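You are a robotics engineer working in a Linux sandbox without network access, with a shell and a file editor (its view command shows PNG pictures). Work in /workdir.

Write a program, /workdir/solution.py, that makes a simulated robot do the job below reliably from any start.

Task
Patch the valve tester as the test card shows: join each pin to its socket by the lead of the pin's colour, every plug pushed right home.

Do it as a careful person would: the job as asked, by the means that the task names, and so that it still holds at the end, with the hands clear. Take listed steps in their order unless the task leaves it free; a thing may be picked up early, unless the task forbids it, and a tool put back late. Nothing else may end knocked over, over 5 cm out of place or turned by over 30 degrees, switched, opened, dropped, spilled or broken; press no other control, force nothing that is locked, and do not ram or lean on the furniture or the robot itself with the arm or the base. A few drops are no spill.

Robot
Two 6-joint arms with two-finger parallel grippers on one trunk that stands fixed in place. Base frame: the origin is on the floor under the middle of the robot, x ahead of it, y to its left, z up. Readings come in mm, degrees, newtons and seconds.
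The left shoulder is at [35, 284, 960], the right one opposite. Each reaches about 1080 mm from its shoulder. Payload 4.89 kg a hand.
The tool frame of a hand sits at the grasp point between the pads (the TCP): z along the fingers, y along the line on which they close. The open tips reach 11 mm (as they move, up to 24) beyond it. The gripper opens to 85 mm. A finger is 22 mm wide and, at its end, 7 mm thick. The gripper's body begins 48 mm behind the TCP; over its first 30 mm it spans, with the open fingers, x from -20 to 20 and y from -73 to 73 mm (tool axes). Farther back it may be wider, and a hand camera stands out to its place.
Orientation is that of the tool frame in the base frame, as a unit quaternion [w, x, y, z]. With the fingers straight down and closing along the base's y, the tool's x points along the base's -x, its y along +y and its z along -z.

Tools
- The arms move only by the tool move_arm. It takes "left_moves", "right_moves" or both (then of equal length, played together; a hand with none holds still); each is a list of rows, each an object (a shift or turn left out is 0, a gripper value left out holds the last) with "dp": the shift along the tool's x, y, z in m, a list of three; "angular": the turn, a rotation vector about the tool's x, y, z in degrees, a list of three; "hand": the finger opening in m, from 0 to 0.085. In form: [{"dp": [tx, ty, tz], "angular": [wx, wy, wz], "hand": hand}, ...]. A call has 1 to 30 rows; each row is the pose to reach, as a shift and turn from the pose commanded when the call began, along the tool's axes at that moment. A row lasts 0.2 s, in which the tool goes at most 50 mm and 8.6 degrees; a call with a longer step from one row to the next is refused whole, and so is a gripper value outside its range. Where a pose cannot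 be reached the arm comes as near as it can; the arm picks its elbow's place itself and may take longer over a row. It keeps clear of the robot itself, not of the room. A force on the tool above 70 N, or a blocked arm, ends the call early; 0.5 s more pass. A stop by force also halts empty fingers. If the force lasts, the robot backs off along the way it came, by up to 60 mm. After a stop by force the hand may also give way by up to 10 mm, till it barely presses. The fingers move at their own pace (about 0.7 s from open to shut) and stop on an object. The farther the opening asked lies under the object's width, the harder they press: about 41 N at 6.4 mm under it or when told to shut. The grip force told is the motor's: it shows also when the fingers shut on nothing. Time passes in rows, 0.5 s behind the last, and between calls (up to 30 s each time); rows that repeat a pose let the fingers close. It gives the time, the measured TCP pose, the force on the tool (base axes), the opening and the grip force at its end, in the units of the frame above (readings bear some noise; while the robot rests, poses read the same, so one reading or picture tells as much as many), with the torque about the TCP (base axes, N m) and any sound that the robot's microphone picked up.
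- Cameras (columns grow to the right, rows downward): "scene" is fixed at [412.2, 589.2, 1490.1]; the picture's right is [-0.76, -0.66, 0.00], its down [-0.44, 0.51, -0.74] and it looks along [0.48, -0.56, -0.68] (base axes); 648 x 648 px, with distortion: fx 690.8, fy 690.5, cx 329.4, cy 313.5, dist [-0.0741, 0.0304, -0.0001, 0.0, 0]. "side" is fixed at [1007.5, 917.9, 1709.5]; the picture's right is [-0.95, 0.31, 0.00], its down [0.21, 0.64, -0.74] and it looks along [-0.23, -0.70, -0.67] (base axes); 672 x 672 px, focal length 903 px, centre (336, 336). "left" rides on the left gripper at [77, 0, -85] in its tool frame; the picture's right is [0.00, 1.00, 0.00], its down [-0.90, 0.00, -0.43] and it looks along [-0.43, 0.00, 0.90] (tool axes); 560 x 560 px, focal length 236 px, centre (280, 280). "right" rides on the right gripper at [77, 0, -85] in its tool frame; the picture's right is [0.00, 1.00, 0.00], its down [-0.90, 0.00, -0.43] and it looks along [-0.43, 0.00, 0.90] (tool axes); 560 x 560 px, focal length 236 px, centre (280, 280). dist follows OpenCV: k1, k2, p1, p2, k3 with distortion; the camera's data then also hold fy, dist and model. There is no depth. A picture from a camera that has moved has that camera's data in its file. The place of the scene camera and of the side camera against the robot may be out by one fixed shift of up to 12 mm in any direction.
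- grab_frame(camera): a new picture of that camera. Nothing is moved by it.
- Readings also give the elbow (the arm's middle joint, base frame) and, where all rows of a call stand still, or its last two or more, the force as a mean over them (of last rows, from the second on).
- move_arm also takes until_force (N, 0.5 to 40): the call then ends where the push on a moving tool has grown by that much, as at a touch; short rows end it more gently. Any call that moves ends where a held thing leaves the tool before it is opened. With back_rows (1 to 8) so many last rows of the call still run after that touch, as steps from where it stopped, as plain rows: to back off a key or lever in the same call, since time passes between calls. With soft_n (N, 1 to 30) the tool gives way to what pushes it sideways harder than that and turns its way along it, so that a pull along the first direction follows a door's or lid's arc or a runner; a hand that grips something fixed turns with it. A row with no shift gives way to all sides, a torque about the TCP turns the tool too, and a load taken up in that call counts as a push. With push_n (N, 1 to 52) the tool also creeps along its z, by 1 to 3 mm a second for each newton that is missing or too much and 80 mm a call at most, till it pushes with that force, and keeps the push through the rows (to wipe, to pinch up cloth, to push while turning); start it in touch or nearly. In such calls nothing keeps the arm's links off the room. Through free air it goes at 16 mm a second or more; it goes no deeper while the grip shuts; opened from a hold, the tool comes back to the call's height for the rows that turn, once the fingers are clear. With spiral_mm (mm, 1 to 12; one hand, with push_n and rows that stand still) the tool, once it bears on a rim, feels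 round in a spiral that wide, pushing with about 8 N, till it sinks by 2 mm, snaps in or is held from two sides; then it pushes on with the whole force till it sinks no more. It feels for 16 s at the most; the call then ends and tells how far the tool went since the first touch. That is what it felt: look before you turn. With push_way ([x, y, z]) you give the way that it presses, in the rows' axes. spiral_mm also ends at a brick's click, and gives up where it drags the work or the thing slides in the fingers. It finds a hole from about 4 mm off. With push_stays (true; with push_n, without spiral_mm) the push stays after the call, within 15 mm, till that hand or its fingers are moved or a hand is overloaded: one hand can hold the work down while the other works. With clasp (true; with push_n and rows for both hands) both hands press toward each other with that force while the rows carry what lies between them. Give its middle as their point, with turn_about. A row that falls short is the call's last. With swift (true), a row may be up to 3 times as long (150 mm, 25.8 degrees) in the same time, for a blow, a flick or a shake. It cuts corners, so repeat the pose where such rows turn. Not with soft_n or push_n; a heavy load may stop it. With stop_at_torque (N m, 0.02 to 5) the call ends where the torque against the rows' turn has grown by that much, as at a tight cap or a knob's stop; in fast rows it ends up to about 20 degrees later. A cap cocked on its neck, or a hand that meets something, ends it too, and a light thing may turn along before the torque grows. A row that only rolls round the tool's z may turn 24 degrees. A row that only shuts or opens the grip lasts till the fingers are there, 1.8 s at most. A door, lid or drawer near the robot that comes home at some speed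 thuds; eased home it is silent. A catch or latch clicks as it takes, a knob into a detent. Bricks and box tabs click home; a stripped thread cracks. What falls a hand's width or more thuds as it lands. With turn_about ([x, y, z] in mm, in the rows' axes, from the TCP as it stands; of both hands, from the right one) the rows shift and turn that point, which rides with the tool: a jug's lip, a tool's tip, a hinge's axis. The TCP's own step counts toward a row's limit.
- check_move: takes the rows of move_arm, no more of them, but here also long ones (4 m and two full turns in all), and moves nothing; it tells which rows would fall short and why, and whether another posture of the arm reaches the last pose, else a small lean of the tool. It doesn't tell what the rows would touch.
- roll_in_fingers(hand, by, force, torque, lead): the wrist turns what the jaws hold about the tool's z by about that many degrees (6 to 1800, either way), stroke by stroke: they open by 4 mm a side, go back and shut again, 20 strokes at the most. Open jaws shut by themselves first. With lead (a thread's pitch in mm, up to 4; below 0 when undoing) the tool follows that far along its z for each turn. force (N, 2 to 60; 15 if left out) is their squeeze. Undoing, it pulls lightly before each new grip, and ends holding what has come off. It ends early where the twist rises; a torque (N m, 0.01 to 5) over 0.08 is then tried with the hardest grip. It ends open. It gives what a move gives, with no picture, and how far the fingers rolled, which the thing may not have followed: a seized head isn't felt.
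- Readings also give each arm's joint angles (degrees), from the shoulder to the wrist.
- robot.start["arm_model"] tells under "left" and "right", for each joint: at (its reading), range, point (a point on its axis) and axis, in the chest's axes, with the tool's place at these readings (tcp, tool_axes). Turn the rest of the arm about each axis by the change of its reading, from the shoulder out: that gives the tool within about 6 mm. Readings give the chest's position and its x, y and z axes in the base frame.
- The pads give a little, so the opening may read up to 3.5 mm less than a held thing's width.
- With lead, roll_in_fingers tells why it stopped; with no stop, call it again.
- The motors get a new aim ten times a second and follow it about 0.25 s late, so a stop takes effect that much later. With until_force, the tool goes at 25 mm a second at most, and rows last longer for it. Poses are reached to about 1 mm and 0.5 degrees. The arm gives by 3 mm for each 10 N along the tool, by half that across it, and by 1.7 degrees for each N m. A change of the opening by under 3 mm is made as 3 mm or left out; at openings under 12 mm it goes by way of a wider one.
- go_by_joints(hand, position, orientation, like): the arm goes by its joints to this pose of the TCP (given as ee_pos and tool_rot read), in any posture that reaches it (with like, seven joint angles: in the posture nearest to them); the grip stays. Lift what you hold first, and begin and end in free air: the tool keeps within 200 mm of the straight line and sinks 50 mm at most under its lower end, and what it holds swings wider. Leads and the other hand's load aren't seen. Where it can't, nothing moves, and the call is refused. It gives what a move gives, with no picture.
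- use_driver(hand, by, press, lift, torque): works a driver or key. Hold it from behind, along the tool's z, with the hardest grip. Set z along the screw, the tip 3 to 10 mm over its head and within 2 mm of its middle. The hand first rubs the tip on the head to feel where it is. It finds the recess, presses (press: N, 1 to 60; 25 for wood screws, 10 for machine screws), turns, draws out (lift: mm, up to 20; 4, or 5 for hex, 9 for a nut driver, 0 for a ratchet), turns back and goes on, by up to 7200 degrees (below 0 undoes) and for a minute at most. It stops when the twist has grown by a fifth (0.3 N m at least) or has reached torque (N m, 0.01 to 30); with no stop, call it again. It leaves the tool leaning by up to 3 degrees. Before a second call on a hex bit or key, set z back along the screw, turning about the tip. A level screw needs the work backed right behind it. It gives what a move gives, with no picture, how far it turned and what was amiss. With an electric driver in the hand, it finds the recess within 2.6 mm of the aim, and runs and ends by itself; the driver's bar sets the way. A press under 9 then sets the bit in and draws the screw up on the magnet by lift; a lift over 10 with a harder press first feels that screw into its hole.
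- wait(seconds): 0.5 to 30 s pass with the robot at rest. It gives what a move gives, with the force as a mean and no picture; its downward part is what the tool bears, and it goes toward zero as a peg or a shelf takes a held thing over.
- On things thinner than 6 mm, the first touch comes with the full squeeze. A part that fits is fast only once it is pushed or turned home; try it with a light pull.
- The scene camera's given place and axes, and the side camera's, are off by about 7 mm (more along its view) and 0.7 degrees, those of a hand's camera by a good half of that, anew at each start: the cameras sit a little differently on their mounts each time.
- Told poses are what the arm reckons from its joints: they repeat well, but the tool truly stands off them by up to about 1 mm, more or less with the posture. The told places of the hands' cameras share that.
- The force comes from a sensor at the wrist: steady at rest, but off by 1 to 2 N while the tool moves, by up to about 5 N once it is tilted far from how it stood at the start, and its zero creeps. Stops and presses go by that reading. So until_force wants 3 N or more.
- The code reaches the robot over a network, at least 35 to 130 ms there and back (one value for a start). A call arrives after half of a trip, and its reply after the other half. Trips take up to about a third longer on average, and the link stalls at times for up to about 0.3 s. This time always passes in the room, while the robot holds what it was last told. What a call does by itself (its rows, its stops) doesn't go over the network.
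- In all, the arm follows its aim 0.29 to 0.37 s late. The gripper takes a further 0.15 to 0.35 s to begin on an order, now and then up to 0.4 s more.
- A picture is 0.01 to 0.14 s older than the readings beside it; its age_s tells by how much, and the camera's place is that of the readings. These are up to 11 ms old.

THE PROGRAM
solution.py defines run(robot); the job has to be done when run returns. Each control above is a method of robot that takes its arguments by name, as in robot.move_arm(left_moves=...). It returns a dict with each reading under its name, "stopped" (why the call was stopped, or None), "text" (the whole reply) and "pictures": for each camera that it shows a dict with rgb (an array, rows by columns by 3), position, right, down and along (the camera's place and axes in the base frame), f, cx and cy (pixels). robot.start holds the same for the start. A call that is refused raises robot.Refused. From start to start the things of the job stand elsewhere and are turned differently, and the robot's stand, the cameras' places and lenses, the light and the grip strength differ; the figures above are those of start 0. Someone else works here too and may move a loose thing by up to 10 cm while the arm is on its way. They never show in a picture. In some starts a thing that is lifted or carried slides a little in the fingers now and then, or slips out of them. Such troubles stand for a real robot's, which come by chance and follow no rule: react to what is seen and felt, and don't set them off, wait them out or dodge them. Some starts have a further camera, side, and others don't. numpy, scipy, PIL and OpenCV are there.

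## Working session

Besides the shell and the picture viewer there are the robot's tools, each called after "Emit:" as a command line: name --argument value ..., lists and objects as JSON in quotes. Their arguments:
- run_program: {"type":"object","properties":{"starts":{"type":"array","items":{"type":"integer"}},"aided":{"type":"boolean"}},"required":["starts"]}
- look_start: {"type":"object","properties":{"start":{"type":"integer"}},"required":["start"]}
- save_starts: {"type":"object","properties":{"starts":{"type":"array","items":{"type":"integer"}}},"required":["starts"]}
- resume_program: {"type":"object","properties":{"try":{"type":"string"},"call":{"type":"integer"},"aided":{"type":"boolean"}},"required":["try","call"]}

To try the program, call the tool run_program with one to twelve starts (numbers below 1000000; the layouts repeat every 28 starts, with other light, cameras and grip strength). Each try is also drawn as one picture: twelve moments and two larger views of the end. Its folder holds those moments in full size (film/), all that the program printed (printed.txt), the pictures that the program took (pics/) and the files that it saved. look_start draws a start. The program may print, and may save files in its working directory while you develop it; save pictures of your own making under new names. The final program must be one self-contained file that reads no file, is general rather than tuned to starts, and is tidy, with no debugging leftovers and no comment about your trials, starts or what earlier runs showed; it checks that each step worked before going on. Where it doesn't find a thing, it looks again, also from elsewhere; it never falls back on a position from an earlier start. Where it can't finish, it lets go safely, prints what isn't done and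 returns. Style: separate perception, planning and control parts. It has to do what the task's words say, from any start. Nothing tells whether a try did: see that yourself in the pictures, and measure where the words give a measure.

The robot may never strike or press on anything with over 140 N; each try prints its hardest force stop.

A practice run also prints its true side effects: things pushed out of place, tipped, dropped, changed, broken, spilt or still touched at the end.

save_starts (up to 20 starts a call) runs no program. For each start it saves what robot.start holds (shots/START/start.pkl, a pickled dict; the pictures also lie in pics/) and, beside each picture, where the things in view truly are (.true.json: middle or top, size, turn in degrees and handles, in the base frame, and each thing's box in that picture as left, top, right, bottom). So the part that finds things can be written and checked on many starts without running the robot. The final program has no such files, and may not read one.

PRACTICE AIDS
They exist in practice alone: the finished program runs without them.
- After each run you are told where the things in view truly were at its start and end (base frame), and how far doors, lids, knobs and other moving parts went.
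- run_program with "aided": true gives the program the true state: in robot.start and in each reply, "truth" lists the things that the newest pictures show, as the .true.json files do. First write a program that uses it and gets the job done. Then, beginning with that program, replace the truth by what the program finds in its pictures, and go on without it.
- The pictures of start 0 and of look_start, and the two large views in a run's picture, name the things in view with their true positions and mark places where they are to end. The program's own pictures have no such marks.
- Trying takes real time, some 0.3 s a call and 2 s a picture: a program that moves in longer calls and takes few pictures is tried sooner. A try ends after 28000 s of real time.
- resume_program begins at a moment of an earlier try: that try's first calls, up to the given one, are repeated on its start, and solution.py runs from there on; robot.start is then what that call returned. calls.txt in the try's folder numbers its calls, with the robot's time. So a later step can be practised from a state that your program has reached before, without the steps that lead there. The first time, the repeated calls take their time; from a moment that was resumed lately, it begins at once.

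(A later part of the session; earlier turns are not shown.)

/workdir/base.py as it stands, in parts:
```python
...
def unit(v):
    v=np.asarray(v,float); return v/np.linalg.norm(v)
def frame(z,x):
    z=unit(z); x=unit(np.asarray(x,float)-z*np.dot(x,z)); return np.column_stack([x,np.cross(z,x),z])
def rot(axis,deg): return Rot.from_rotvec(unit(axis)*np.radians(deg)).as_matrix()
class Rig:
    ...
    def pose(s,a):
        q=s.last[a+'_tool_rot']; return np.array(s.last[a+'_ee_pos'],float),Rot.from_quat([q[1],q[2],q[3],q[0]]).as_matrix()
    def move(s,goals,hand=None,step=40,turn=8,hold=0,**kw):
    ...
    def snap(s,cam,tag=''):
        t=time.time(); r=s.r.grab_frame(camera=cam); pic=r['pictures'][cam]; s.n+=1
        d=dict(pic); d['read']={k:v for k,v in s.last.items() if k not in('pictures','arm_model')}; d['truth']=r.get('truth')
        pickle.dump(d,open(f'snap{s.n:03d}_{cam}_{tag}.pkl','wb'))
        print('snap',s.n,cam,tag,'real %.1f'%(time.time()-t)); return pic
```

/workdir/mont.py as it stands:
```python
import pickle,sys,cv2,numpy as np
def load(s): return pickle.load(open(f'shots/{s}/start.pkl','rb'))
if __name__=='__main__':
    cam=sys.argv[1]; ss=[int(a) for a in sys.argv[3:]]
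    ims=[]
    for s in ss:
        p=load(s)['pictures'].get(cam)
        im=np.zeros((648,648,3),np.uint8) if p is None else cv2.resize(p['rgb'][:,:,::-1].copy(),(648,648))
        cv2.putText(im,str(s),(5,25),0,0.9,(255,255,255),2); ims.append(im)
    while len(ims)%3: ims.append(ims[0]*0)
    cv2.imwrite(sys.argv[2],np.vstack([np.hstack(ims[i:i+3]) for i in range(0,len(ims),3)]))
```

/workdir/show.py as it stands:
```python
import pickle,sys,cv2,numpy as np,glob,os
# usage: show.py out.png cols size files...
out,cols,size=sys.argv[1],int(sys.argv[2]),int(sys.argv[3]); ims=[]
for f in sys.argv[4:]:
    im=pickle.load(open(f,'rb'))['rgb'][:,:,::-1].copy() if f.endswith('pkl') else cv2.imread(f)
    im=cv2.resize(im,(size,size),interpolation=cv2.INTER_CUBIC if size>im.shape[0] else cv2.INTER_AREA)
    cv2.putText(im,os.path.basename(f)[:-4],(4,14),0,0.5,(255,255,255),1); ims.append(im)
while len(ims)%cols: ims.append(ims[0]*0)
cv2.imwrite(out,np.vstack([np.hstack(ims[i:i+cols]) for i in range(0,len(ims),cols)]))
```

View /workdir/v/a.png

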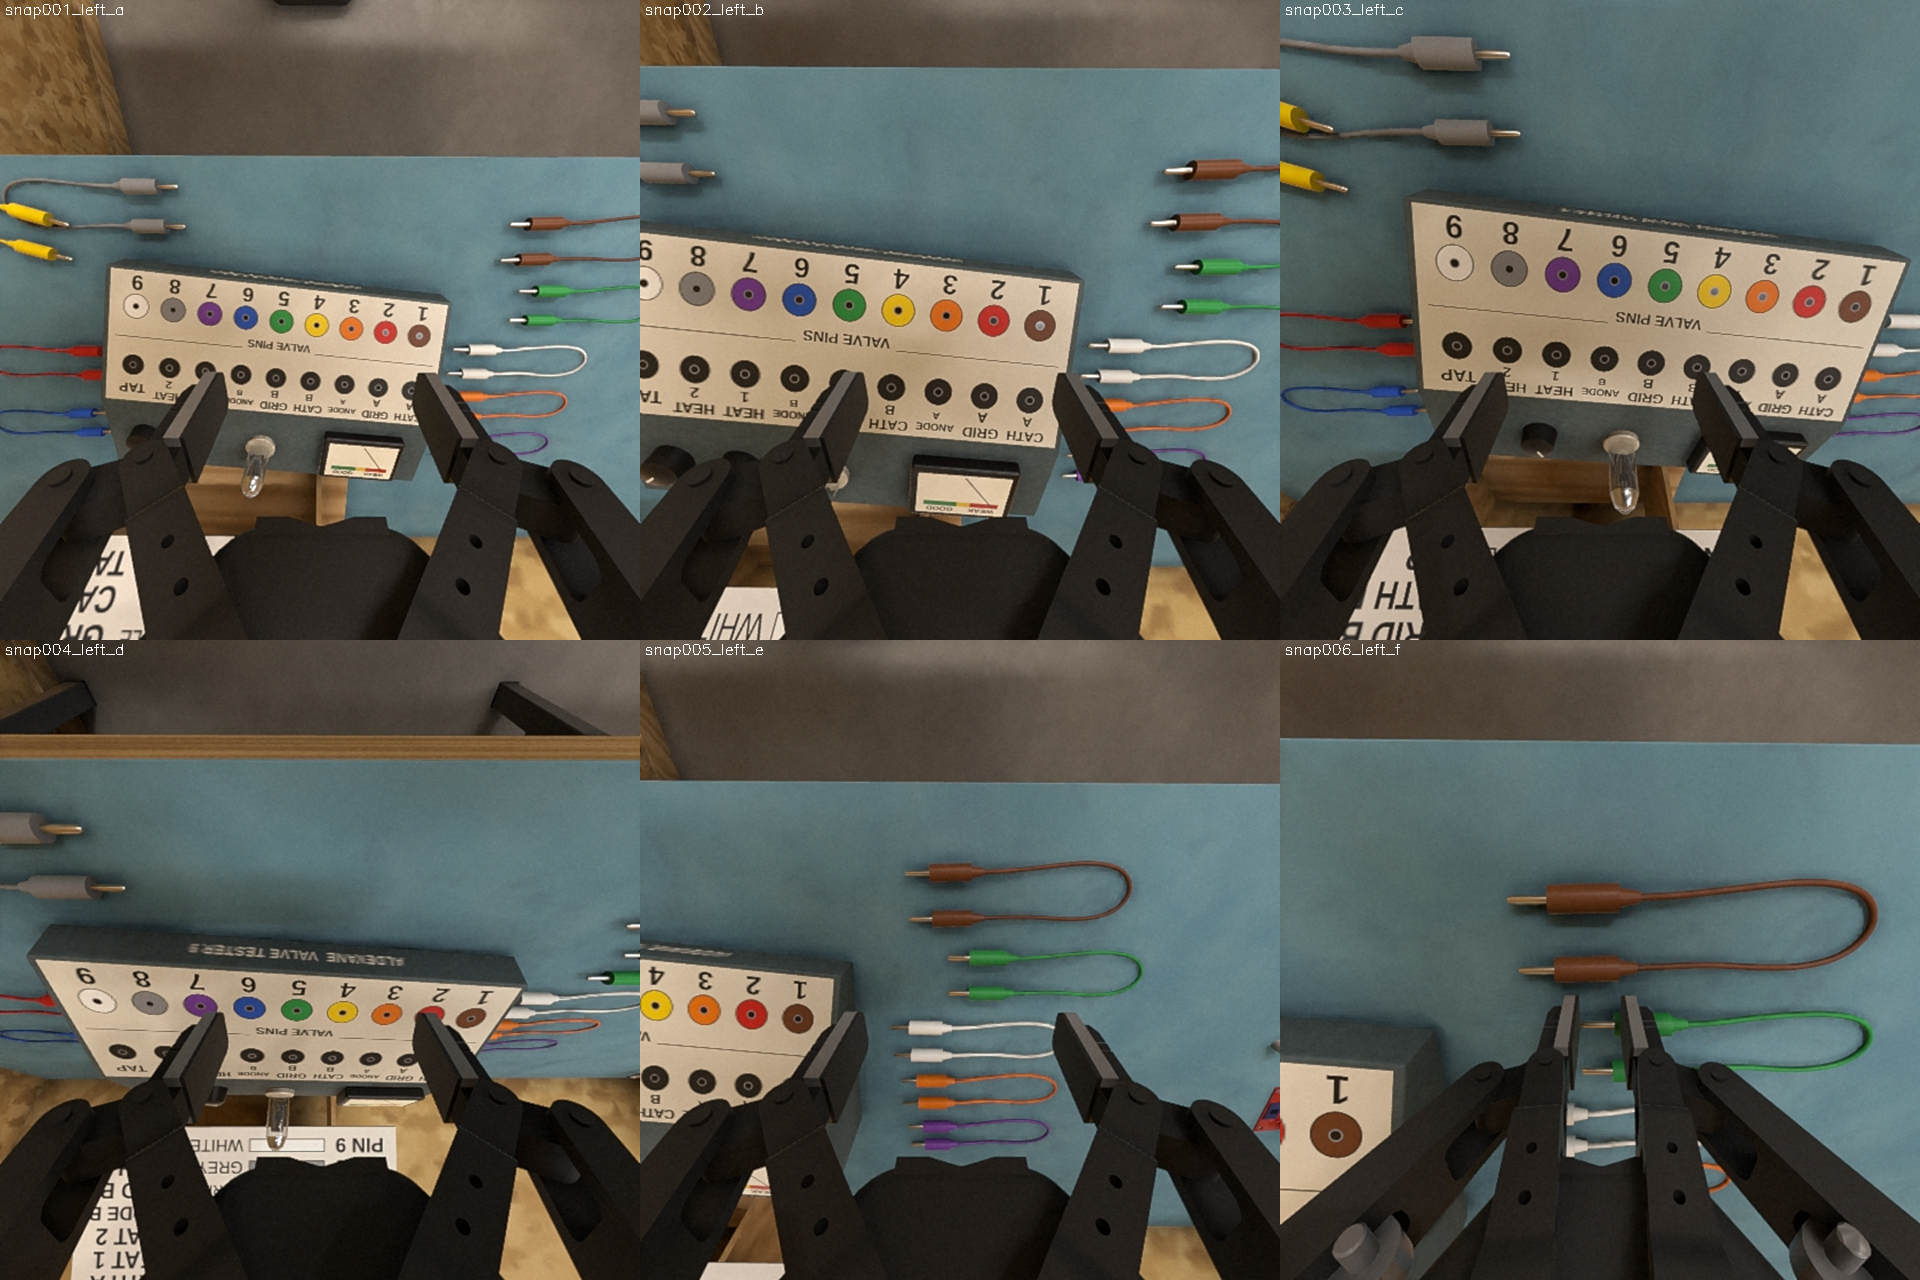

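```bash
cd /workdir; cat > cam.py <<'E'
import pickle,glob,numpy as np,cv2
np.set_printoptions(precision=2, suppress=True, linewidth=160)
def L(pat): return pickle.load(open(sorted(glob.glob(pat))[0],'rb'))
def ray(p,u,v):
    d=p['along']+p['right']*(u-p['cx'])/p['f']+p['down']*(v-p['cy'])/p['f']; return d/np.linalg.norm(d)
def onz(p,u,v,z):
    d=ray(p,u,v); return p['position']+d*(z-p['position'][2])/d[2]
def proj(p,X):
    d=np.asarray(X,float)-p['position']; z=d@p['along']
    return np.stack([p['cx']+p['f']*(d@p['right'])/z,p['cy']+p.get('fy',p['f'])*(d@p['down'])/z],-1)
def tri(obs):
    A=np.zeros((3,3));b=np.zeros(3)
    for p,u,v in obs:
        d=ray(p,u,v);M=np.eye(3)-np.outer(d,d);A+=M;b+=M@p['position']
    return np.linalg.solve(A,b)
def ortho(p,o,ex,ey,w,h,s):
    u,v=np.meshgrid(np.arange(int(w*s))/s,np.arange(int(h*s))/s)
    X=np.asarray(o)+u[...,None]*np.asarray(ex)+v[...,None]*np.asarray(ey)
    q=proj(p,X).astype(np.float32); return cv2.remap(p['rgb'][:,:,::-1].copy(),q[...,0],q[...,1],cv2.INTER_CUBIC)
E
python3 - <<'E'
from cam import *
R='runs/003_start0/'
a,b,c,d,e,f=[L(R+f'snap00{i}*') for i in range(1,7)]
k=560/640
def hole(p,u,v):
    g=p['rgb'].astype(float).sum(2); u*=k; v*=k
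    return p,u-0.06,v-0.06
pts={'1':[(a,419,335),(b,400,326),(c,575,307),(d,471,378),(e,157,378),(f,55,495)],
'5':[(a,281,321),(b,209,305),(c,385,286),(d,296,370)],
'9':[(a,136,306),(c,174,263),(d,97,361)],
'TAP':[(a,133,364),(c,177,346),(d,122,412)],
'CA':[(b,389,400),(c,548,379),(e,108,445)],
'c9':[(a,111,267),(c,130,202),(d,37,319)],
'c1':[(a,445,304),(b,437,281),(d,524,346),(e,194,350)],
'b9':[(a,106,397),(c,140,390)],
'valve':[(a,252,494),(c,345,515),(d,276,510)],
'card':[(a,127,535),(d,395,488)]}
P={}
for n,o in pts.items():
    o=[hole(*x) for x in o]; X=tri(o);P[n]=X; print(n,X,[np.round(proj(p,X)-(u,v),1).tolist() for p,u,v in o])
print(np.linalg.norm(P['1']-P['9'])/8,P['TAP']-P['9'],P['CA']-P['1'],np.linalg.norm(P['TAP']-P['9']))
cv2.imwrite('v/a.png',ortho(f,[690,185,746],[0,1,0],[1,0,0],200,70,7))
print(onz(a,300*k,156*k,740))
E
```

```text
1 [810.89 116.89 781.47] [[0.5, 0.5], [-0.2, -0.2], [0.4, -1.1], [-0.5, -1.5], [-0.2, 1.3], [-1.6, 1.6]]
5 [794.95 -17.71 782.47] [[0.4, 0.3], [-1.4, 0.4], [0.1, -0.5], [0.5, -0.5]]
9 [ 779.08 -151.67  783.04] [[-0.2, 0.1], [-0.2, -0.4], [0.6, 0.0]]
TAP [ 830.01 -157.16  802.8 ] [[-0.1, 0.2], [-0.5, -0.5], [0.7, 0.1]]
CA [844.45  97.14 816.64] [[-10.2, -3.6], [8.8, -1.6], [4.0, 5.4]]
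c9 [ 746.03 -171.91  771.09] [[0.0, 0.5], [0.5, -0.5], [-0.9, -0.1]]
c1 [784.32 144.03 770.15] [[2.5, 1.8], [1.3, 3.7], [-3.7, 0.8], [-1.5, -7.7]]
b9 [ 858.96 -184.52  815.79] [[-1.4, 0.6], [1.7, -0.9]]
valve [923.1  -42.   867.57] [[-1.7, 1.6], [1.4, -2.1], [0.4, -0.1]]
card [752.75  -0.1  917.02] [[130.4, -146.0], [-63.1, 191.3]]
33.80520434201156 [50.93 -5.5  19.77] [ 33.56 -19.75  35.17] 54.90926689049264
[655.25   1.59 740.  ]
```

View /workdir/v/a.png

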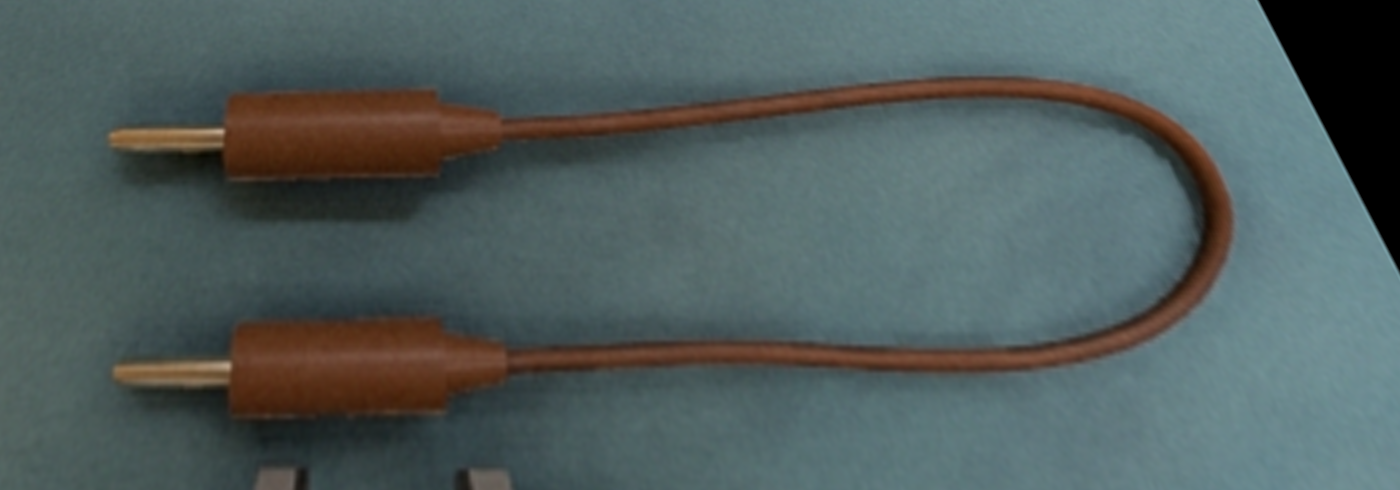

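```bash
cd /workdir; cat > e2.py <<'E'
def grip_frame(a,u,th):
    t=np.radians(th); return frame(np.cos(t)*a-np.sin(t)*u, np.sin(t)*a+np.cos(t)*u)
def run(robot):
    g=Rig(robot)
    up=np.array([0,0,1.]); th=30
    a=rot(up,2)@np.array([0,-1.,0]); c=np.array([706,228,746.])
    tip=c+a*28.5
    R=grip_frame(a,up,th)
    corner=tip-a*(17+17); corner[2]=740.8
    p=corner-R@np.array([-11,0,24.])
    g.move({'left':(p+up*120,R),'right':(np.array([600,-50,950.]),frame([0.3,1,-0.3],up))},hand=24)
    g.move({'left':(p+up*25,R)}); g.snap('left','pre')
    g.move({'left':(p,R)},step=5,until_force=5); g.snap('left','down')
    g.move({'left':g.pose('left')},hand=0); g.snap('left','grip')
    p,R=g.pose('left'); tip_t=R.T@(tip-p); a_t=R.T@a; print('tip',tip_t,a_t)
    g.move({'left':(p+up*60,R)},step=20); g.snap('scene','l60'); g.snap('side','l60')
    g.move({'left':(p+up*150,R)},step=20); g.snap('right','l150'); g.snap('side','l150')
    g.move({'left':(p+up*280,R)},step=20); g.snap('right','l280'); g.snap('side','l280')
    S=np.array([810.9,116.9,782.]); row=unit([-31.8,-268.6,0]); back=np.cross(up,row); n=unit(up*np.cos(np.radians(20))-back*np.sin(np.radians(20))); dn=np.cross(row,n); print(n,dn)
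    R2=grip_frame(-n,dn if dn[2]<0 else -dn,th)
    g.move({'left':(np.array([620,200,1050.]),R2)},step=20,turn=5); g.snap('right','air'); g.snap('side','air'); g.snap('left','air'); 
    robot.wait(seconds=3); g.snap('right','air2')
    g.move({'right':(np.array([700,-130,860.]),frame([0.3,1,-0.3],up))})
    g.move({'left':(S+n*60-R2@tip_t,R2)},step=15); g.snap('left','above')
    g.move({'left':(S+n*8-R2@tip_t,R2)},step=15); g.snap('left','near'); g.snap('right','near')
    r=g.move({'left':(S-n*20-R2@tip_t,R2)},step=2,until_force=5); print(r['text'][-400:]); g.snap('left','touch'); g.snap('right','touch')
    p,R=g.pose('left'); print('depth',(p+R@tip_t-S)@n)
    r=robot.move_arm(left_moves=[{}]*3,push_n=30,spiral_mm=4,push_way=a_t.tolist()); g.last=r; print(r['text'])
    p,R=g.pose('left'); print('depth',(p+R@tip_t-S)@n,p+R@tip_t-S); g.snap('left','in'); g.snap('right','in')
    g.move({'left':g.pose('left')},hand=22); g.snap('right','open')
    g.move({'left':(p+n*100,R)},step=15); g.snap('right','out'); g.snap('left','out');g.snap('side','out')
E
cat base.py e2.py > solution.py
```

```text
(no output)
```

Emit:
run_program --starts '[0]'

```text
start 0: the program ran to its end; ended at 44 s after 40 calls; force stops 0; side effects: none; picture: runs/004_start0/film.png
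truly, at the start (base frame, mm): brown test lead middle [720.0, 314.0, 743.0]; brown test plug middle [706.0, 228.0, 746.0], turned 2.0 degrees; brown test plug middle [740.0, 229.0, 746.0], turned 2.0 degrees; red test lead middle [865.0, -332.0, 743.0]; red test plug middle [848.0, -247.0, 746.0], turned 0.0 degrees; red test plug middle [882.0, -247.0, 746.0], turned 0.0 degrees; orange test lead middle [932.0, 292.0, 743.0]; orange test plug middle [915.0, 206.0, 746.0], turned 0.0 degrees; orange test plug middle [949.0, 206.0, 746.0], turned 0.0 degrees; yellow test lead middle [693.0, -333.0, 743.0]; yellow test plug middle [700.0, -246.0, 746.0], turned -16.0 degrees; yellow test plug middle [733.0, -256.0, 746.0], turned -16.0 degrees; green test lead middle [790.0, 344.0, 743.0]; green test plug middle [773.0, 258.0, 746.0], turned 0.0 degrees; green test plug middle [807.0, 258.0, 746.0], turned 0.0 degrees; blue test lead middle [964.0, -373.0, 743.0]
truly, at the end (base frame, mm): brown test lead middle [818.0, 154.0, 808.0]; brown test plug middle [804.0, 118.0, 792.0], turned -162.0 degrees; brown test plug middle [751.0, 195.0, 748.0], turned -95.0 degrees; red test lead middle [865.0, -332.0, 743.0]; red test plug middle [848.0, -247.0, 746.0], turned 0.0 degrees; red test plug middle [882.0, -247.0, 746.0], turned 0.0 degrees; orange test lead middle [932.0, 292.0, 743.0]; orange test plug middle [915.0, 206.0, 746.0], turned 0.0 degrees; orange test plug middle [949.0, 206.0, 746.0], turned 0.0 degrees; yellow test lead middle [693.0, -333.0, 743.0]; yellow test plug middle [700.0, -246.0, 746.0], turned -16.0 degrees; yellow test plug middle [733.0, -256.0, 746.0], turned -16.0 degrees; green test lead middle [790.0, 344.0, 743.0]; green test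 plug middle [773.0, 258.0, 746.0], turned 0.0 degrees; green test plug middle [807.0, 258.0, 746.0], turned 0.0 degrees; blue test lead middle [964.0, -373.0, 743.0]
-0.53] 0.38 F [1.7, -0.5, 0.9] open 11.6 41.4 None []
snap 14 left above real 0.5
move left 4 t 31.0 real 2.6 p [777.4 120.9 831. ] err [ 0.49 -0.14  0.63] 0.19 F [1.5, -1.4, 0.6] open 11.6 41.0 None []
snap 15 left near real 0.7
snap 16 right near real 0.4
move left 15 t 33.1 real 3.5 p [779.8 120.8 822.7] err [-6.62  0.88 18.64] 0.19 F [0.9, -1.2, 0.8] open 11.6 41.2 stopped in row 7 (left hand): the force on the tool changed by as much as was asked; the commanded pose now lies on the row's line, as far along as the tool got []
 0.0, 107.5, 189.6, 18.7, 123.4]
right_elbow: [384.1, -451.0, 1233.9]
left joints allow a turn about the tool's z of: [180.0, -170.0]
chest position: [0.2, -0.1, 960.2]
chest axes: [[1.0, 0.0, -0.0001], [0.0, 1.0, 0.0], [0.0001, 0.0, 1.0]]
stopped in row 7 (left hand): the force on the tool changed by as much as was asked; the commanded pose now lies on the row's line, as far along as the tool got
snap 17 left touch real 0.5
snap 18 right touch real 0.5
depth -0.2244358449053375
time: 40.6
left_ee_pos: [781.4, 120.7, 803.6]
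left_tool_rot: [0.453, 0.046, 0.89, -0.023]
left_ft_force: [0.3, -0.2, 3.0]
left_mean force: [-3.4, 0.54, 8.66]
left_moment: [0.08, -0.04, 0.08]
left_opening: 11.6
left_grasp_force: 40.5
left_joint angles: [14.9, 53.4, 0.0, 99.2, 206.2, 97.3, 5.3]
left_elbow: [388.1, 325.0, 1213.0]
right_ee_pos: [699.9, -129.6, 859.6]
right_tool_rot: [-0.359, 0.64, 0.475, 0.486]
right_ft_force: [0.8, 2.0, -2.6]
right_mean force: [0.47, 1.54, -2.54]
right_moment: [0.31, -0.1, 0.09]
right_opening: 24.5
right_grasp_force: 0.1
right_joint angles: [-6.7, 49.9, 0.0, 107.5, 189.6, 18.7, 123.4]
right_elbow: [384.1, -451.0, 1233.9]
left joints allow a turn about the tool's z of: [180.0, -170.0]
the left tool went since the first touch: [0.6, -0.3, -16.3]
chest position: [-0.0, -0.1, 960.2]
chest axes: [[1.0, -0.0001, 0.0002], [0.0001, 1.0, 0.0], [-0.0002, 0.0, 1.0]]
heard: snap
stopped in row 3 (left hand): it sank and bears again, or is held from two sides; the commanded pose is now the measured one
depth -17.498953924536114 [  4.55   0.19 -16.99]
snap 19 left in real 0.8
snap 20 right in real 0.5
move left 1 t 42.0 real 1.5 p [781.4 120.6 802.6] err [ 0.  -0.1 -1. ] 0.11 F [1.6, -1.2, 1.0] open 22.4 0.1 None []
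snap 21 right open real 0.4
move left 7 t 44.2 real 1.3 p [748.3 124.5 897.7] err [ 0.86 -0.22  0.13] 0.11 F [1.2, -1.6, 0.4] open 22.4 0.1 None []
snap 22 right out real 0.4
snap 23 left out real 0.4
snap 24 side out real 0.5
```

```bash
cd /workdir; R=runs/004_start0; grep -E "^(move|tip)" $R/printed.txt | head -12 | cut -c1-200; python3 show.py v/a.png 4 480 $R/snap00[2-9]* $R/snap01[0-3]*;  python3 show.py v/b.png 4 480 $R/snap01[5-9]* $R/snap02[0234]*
```

```text
move left 16 t 3.9 real 2.4 p [704.9 249.2 882.9] err [-0.37  0.43  0.57] 0.21 F [0.3, -0.4, 0.9] open 24.5 0.0 None []
move right 16 t 3.9 real 2.4 p [599.5 -49.5 949.9] err [-0.5  0.5 -0.1] 0.37 F [1.0, 1.5, -2.5] open 24.5 0.1 None []
move left 3 t 5.2 real 0.8 p [705.5 248.  786.8] err [ 0.23 -0.77 -0.53] 0.42 F [0.6, -0.6, 1.7] open 24.5 0.2 None []
move left 5 t 7.0 real 1.0 p [705.3 248.7 761.8] err [ 0.03 -0.07 -0.53] 0.38 F [0.2, -1.2, 1.3] open 24.5 0.1 None []
move left 1 t 8.6 real 1.2 p [705.4 248.6 761.8] err [ 0.1 -0.1  0. ] 0.11 F [0.1, -1.1, 1.5] open 11.2 41.3 None []
tip [11.05 -0.12 50.39] [ 0.5  -0.01  0.86]
move left 3 t 9.9 real 1.7 p [704.7 249.2 822.7] err [-0.7  0.6  0.9] 0.00 F [0.2, -0.4, 0.3] open 11.2 41.0 None []
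move left 5 t 11.7 real 2.8 p [705.4 248.6 911.2] err [ 0.   0.  -0.6] 0.11 F [0.3, -1.1, 0.8] open 11.2 41.3 None []
move left 7 t 13.9 real 3.3 p [ 705.3  249.  1042. ] err [-0.1  0.4  0.2] 0.00 F [0.6, -1.2, 1.1] open 11.2 40.8 None []
move left 28 t 20.3 real 9.5 p [ 620.4  200.2 1049.7] err [ 0.4  0.2 -0.3] 0.31 F [1.5, -1.3, 0.2] open 11.6 40.7 None []
move right 4 t 25.6 real 1.9 p [ 700.1 -129.6  859.2] err [ 0.1  0.4 -0.8] 0.50 F [0.4, 0.9, -2.4] open 24.5 0.0 None []
move left 16 t 29.5 real 6.2 p [758.8 122.9 878.7] err [-0.45 -0.23 -0.53] 0.38 F [1.7, -0.5, 0.9] open 11.6 41.4 None []
```

View /workdir/v/a.png

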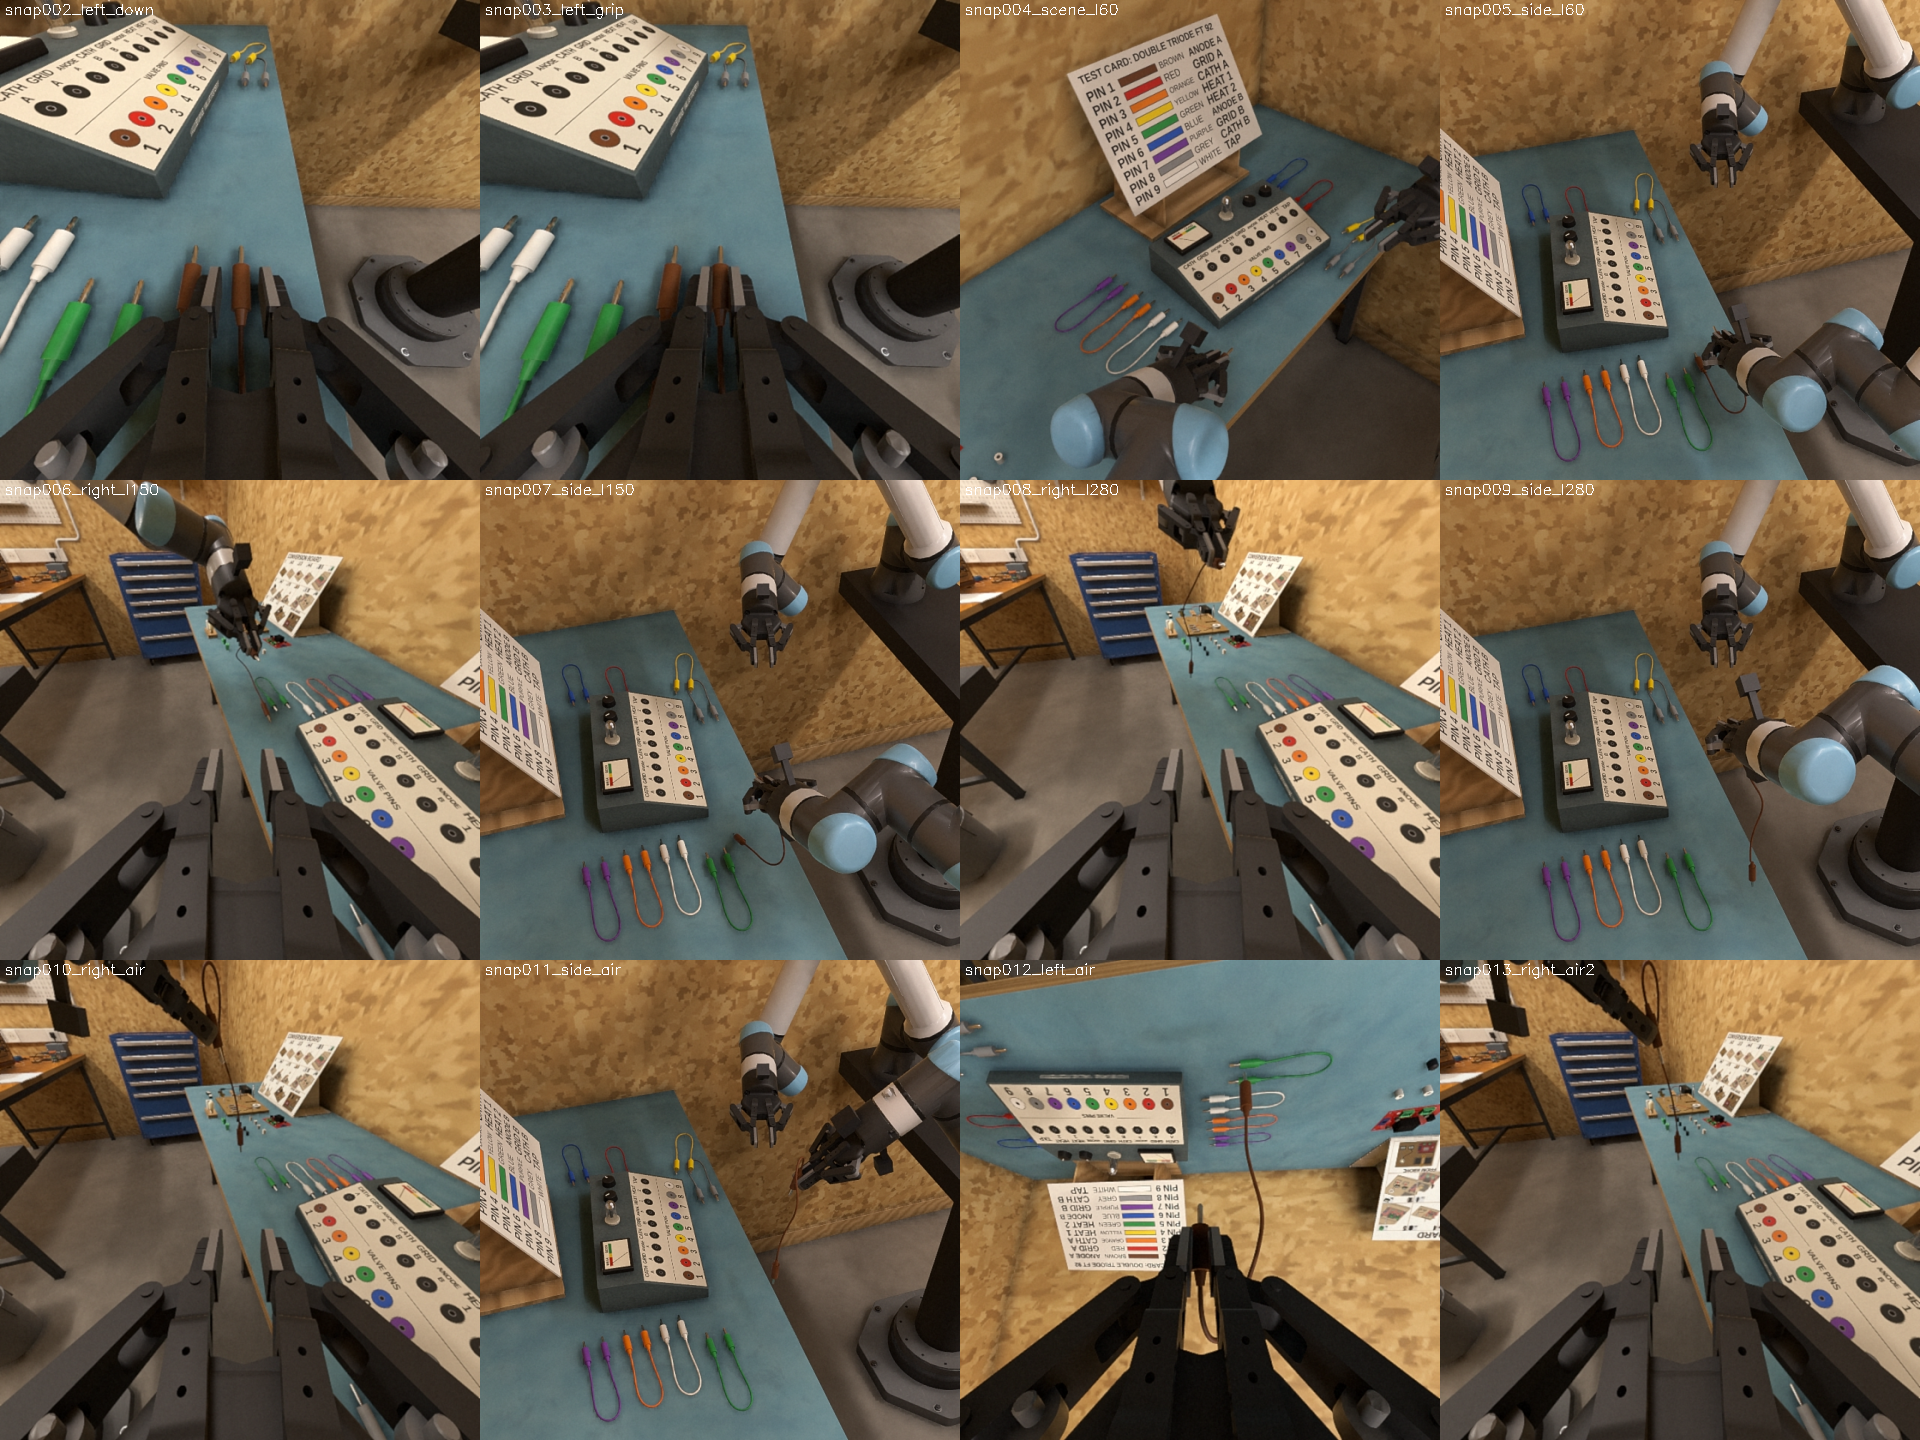

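View /workdir/v/b.png

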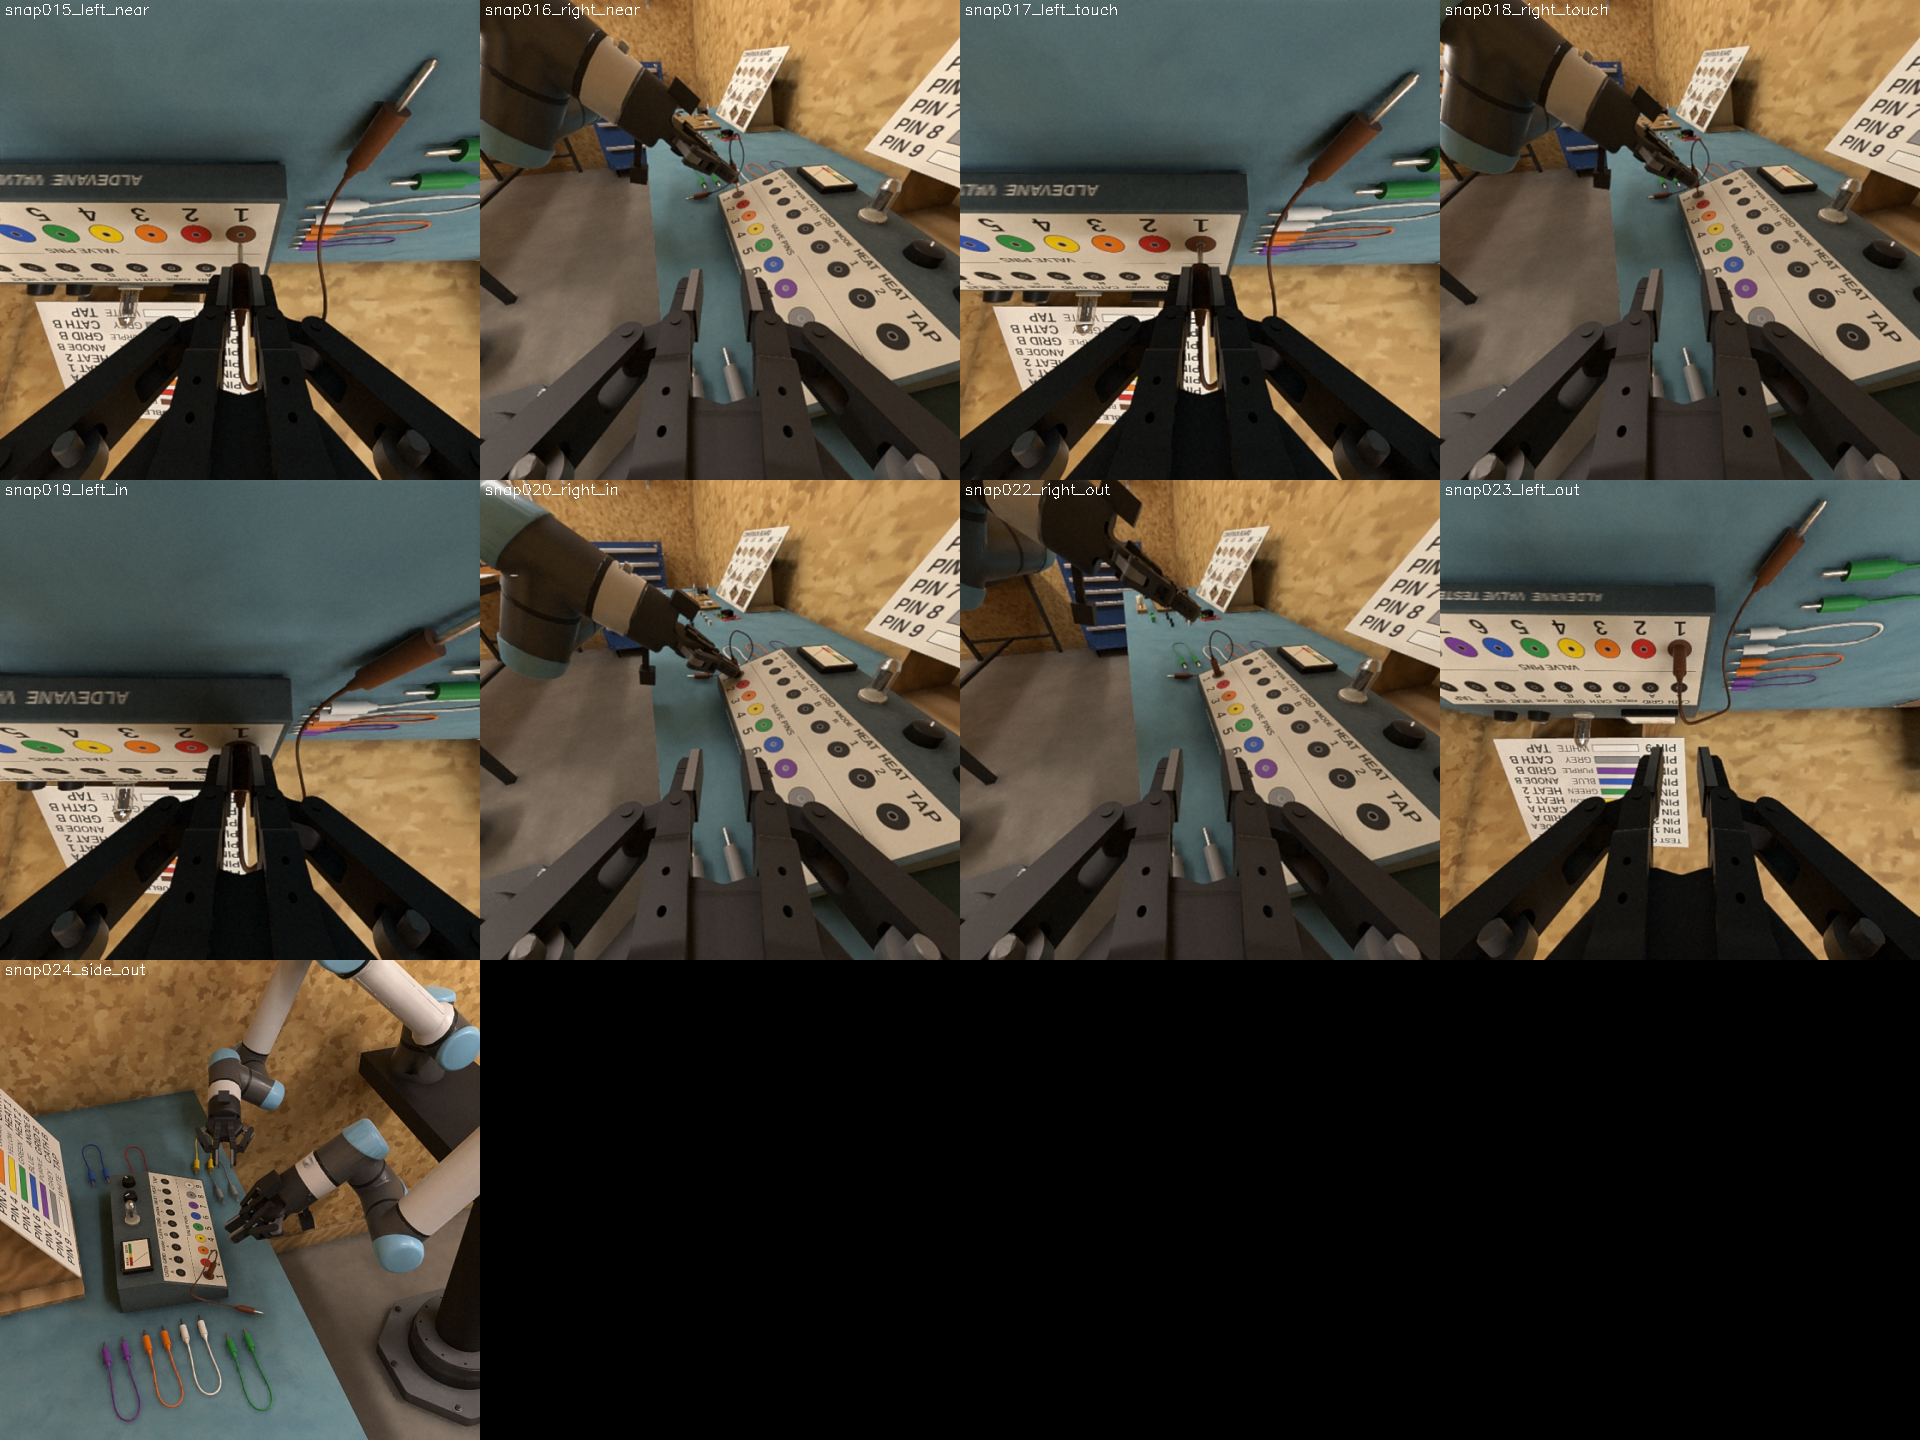

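```bash
cd /workdir; python3 - <<'E'
from cam import *
from mont import load
ims=[]
for s in (0,3,5,7,10,19,22,27):
    p=load(s)['pictures']['right']
    im=ortho(p,[550,-950,740],[0,1,0],[1,0,0],1400,750,0.6)
    for y in range(-900,450,100): cv2.line(im,(int((y+950)*.6),0),(int((y+950)*.6),8),(255,255,255)); cv2.putText(im,str(y),(int((y+950)*.6)-15,20),0,0.35,(255,255,255))
    for x in range(600,1300,100): cv2.putText(im,'-'+str(x),(0,int((x-550)*.6)+3),0,0.35,(255,255,255))
    ims.append(im[:330])
cv2.imwrite('v/a.png',np.vstack([np.hstack(ims[i:i+2]) for i in range(0,8,2)]))
R='runs/004_start0/'
from scipy.spatial.transform import Rotation as Rot
out=[]
for n in ('snap020*','snap022*'):
    p=L(R+n); q=p['read']['left_tool_rot']; M=Rot.from_quat([q[1],q[2],q[3],q[0]]).as_matrix(); t=np.array(p['read']['left_ee_pos'])
    im=ortho(p,t+M@[-120,0,-300],M[:,2],M[:,0],380,260,2.2)
    for z in range(-300,80,20): cv2.putText(im,'|'+str(z),(int((z+300)*2.2)-1,12),0,0.35,(255,255,255))
    for x in range(-100,140,20): cv2.putText(im,'-'+str(x),(0,int((x+120)*2.2)+3),0,0.35,(255,255,255))
    out.append(im); print(M.T@(p['position']-t))
cv2.imwrite('v/b.png',cv2.convertScaleAbs(np.hstack(out),alpha=1.8))
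E
```

```text
[ -84.54 -316.23 -144.23]
[ -28.28 -316.45  -62.57]
```

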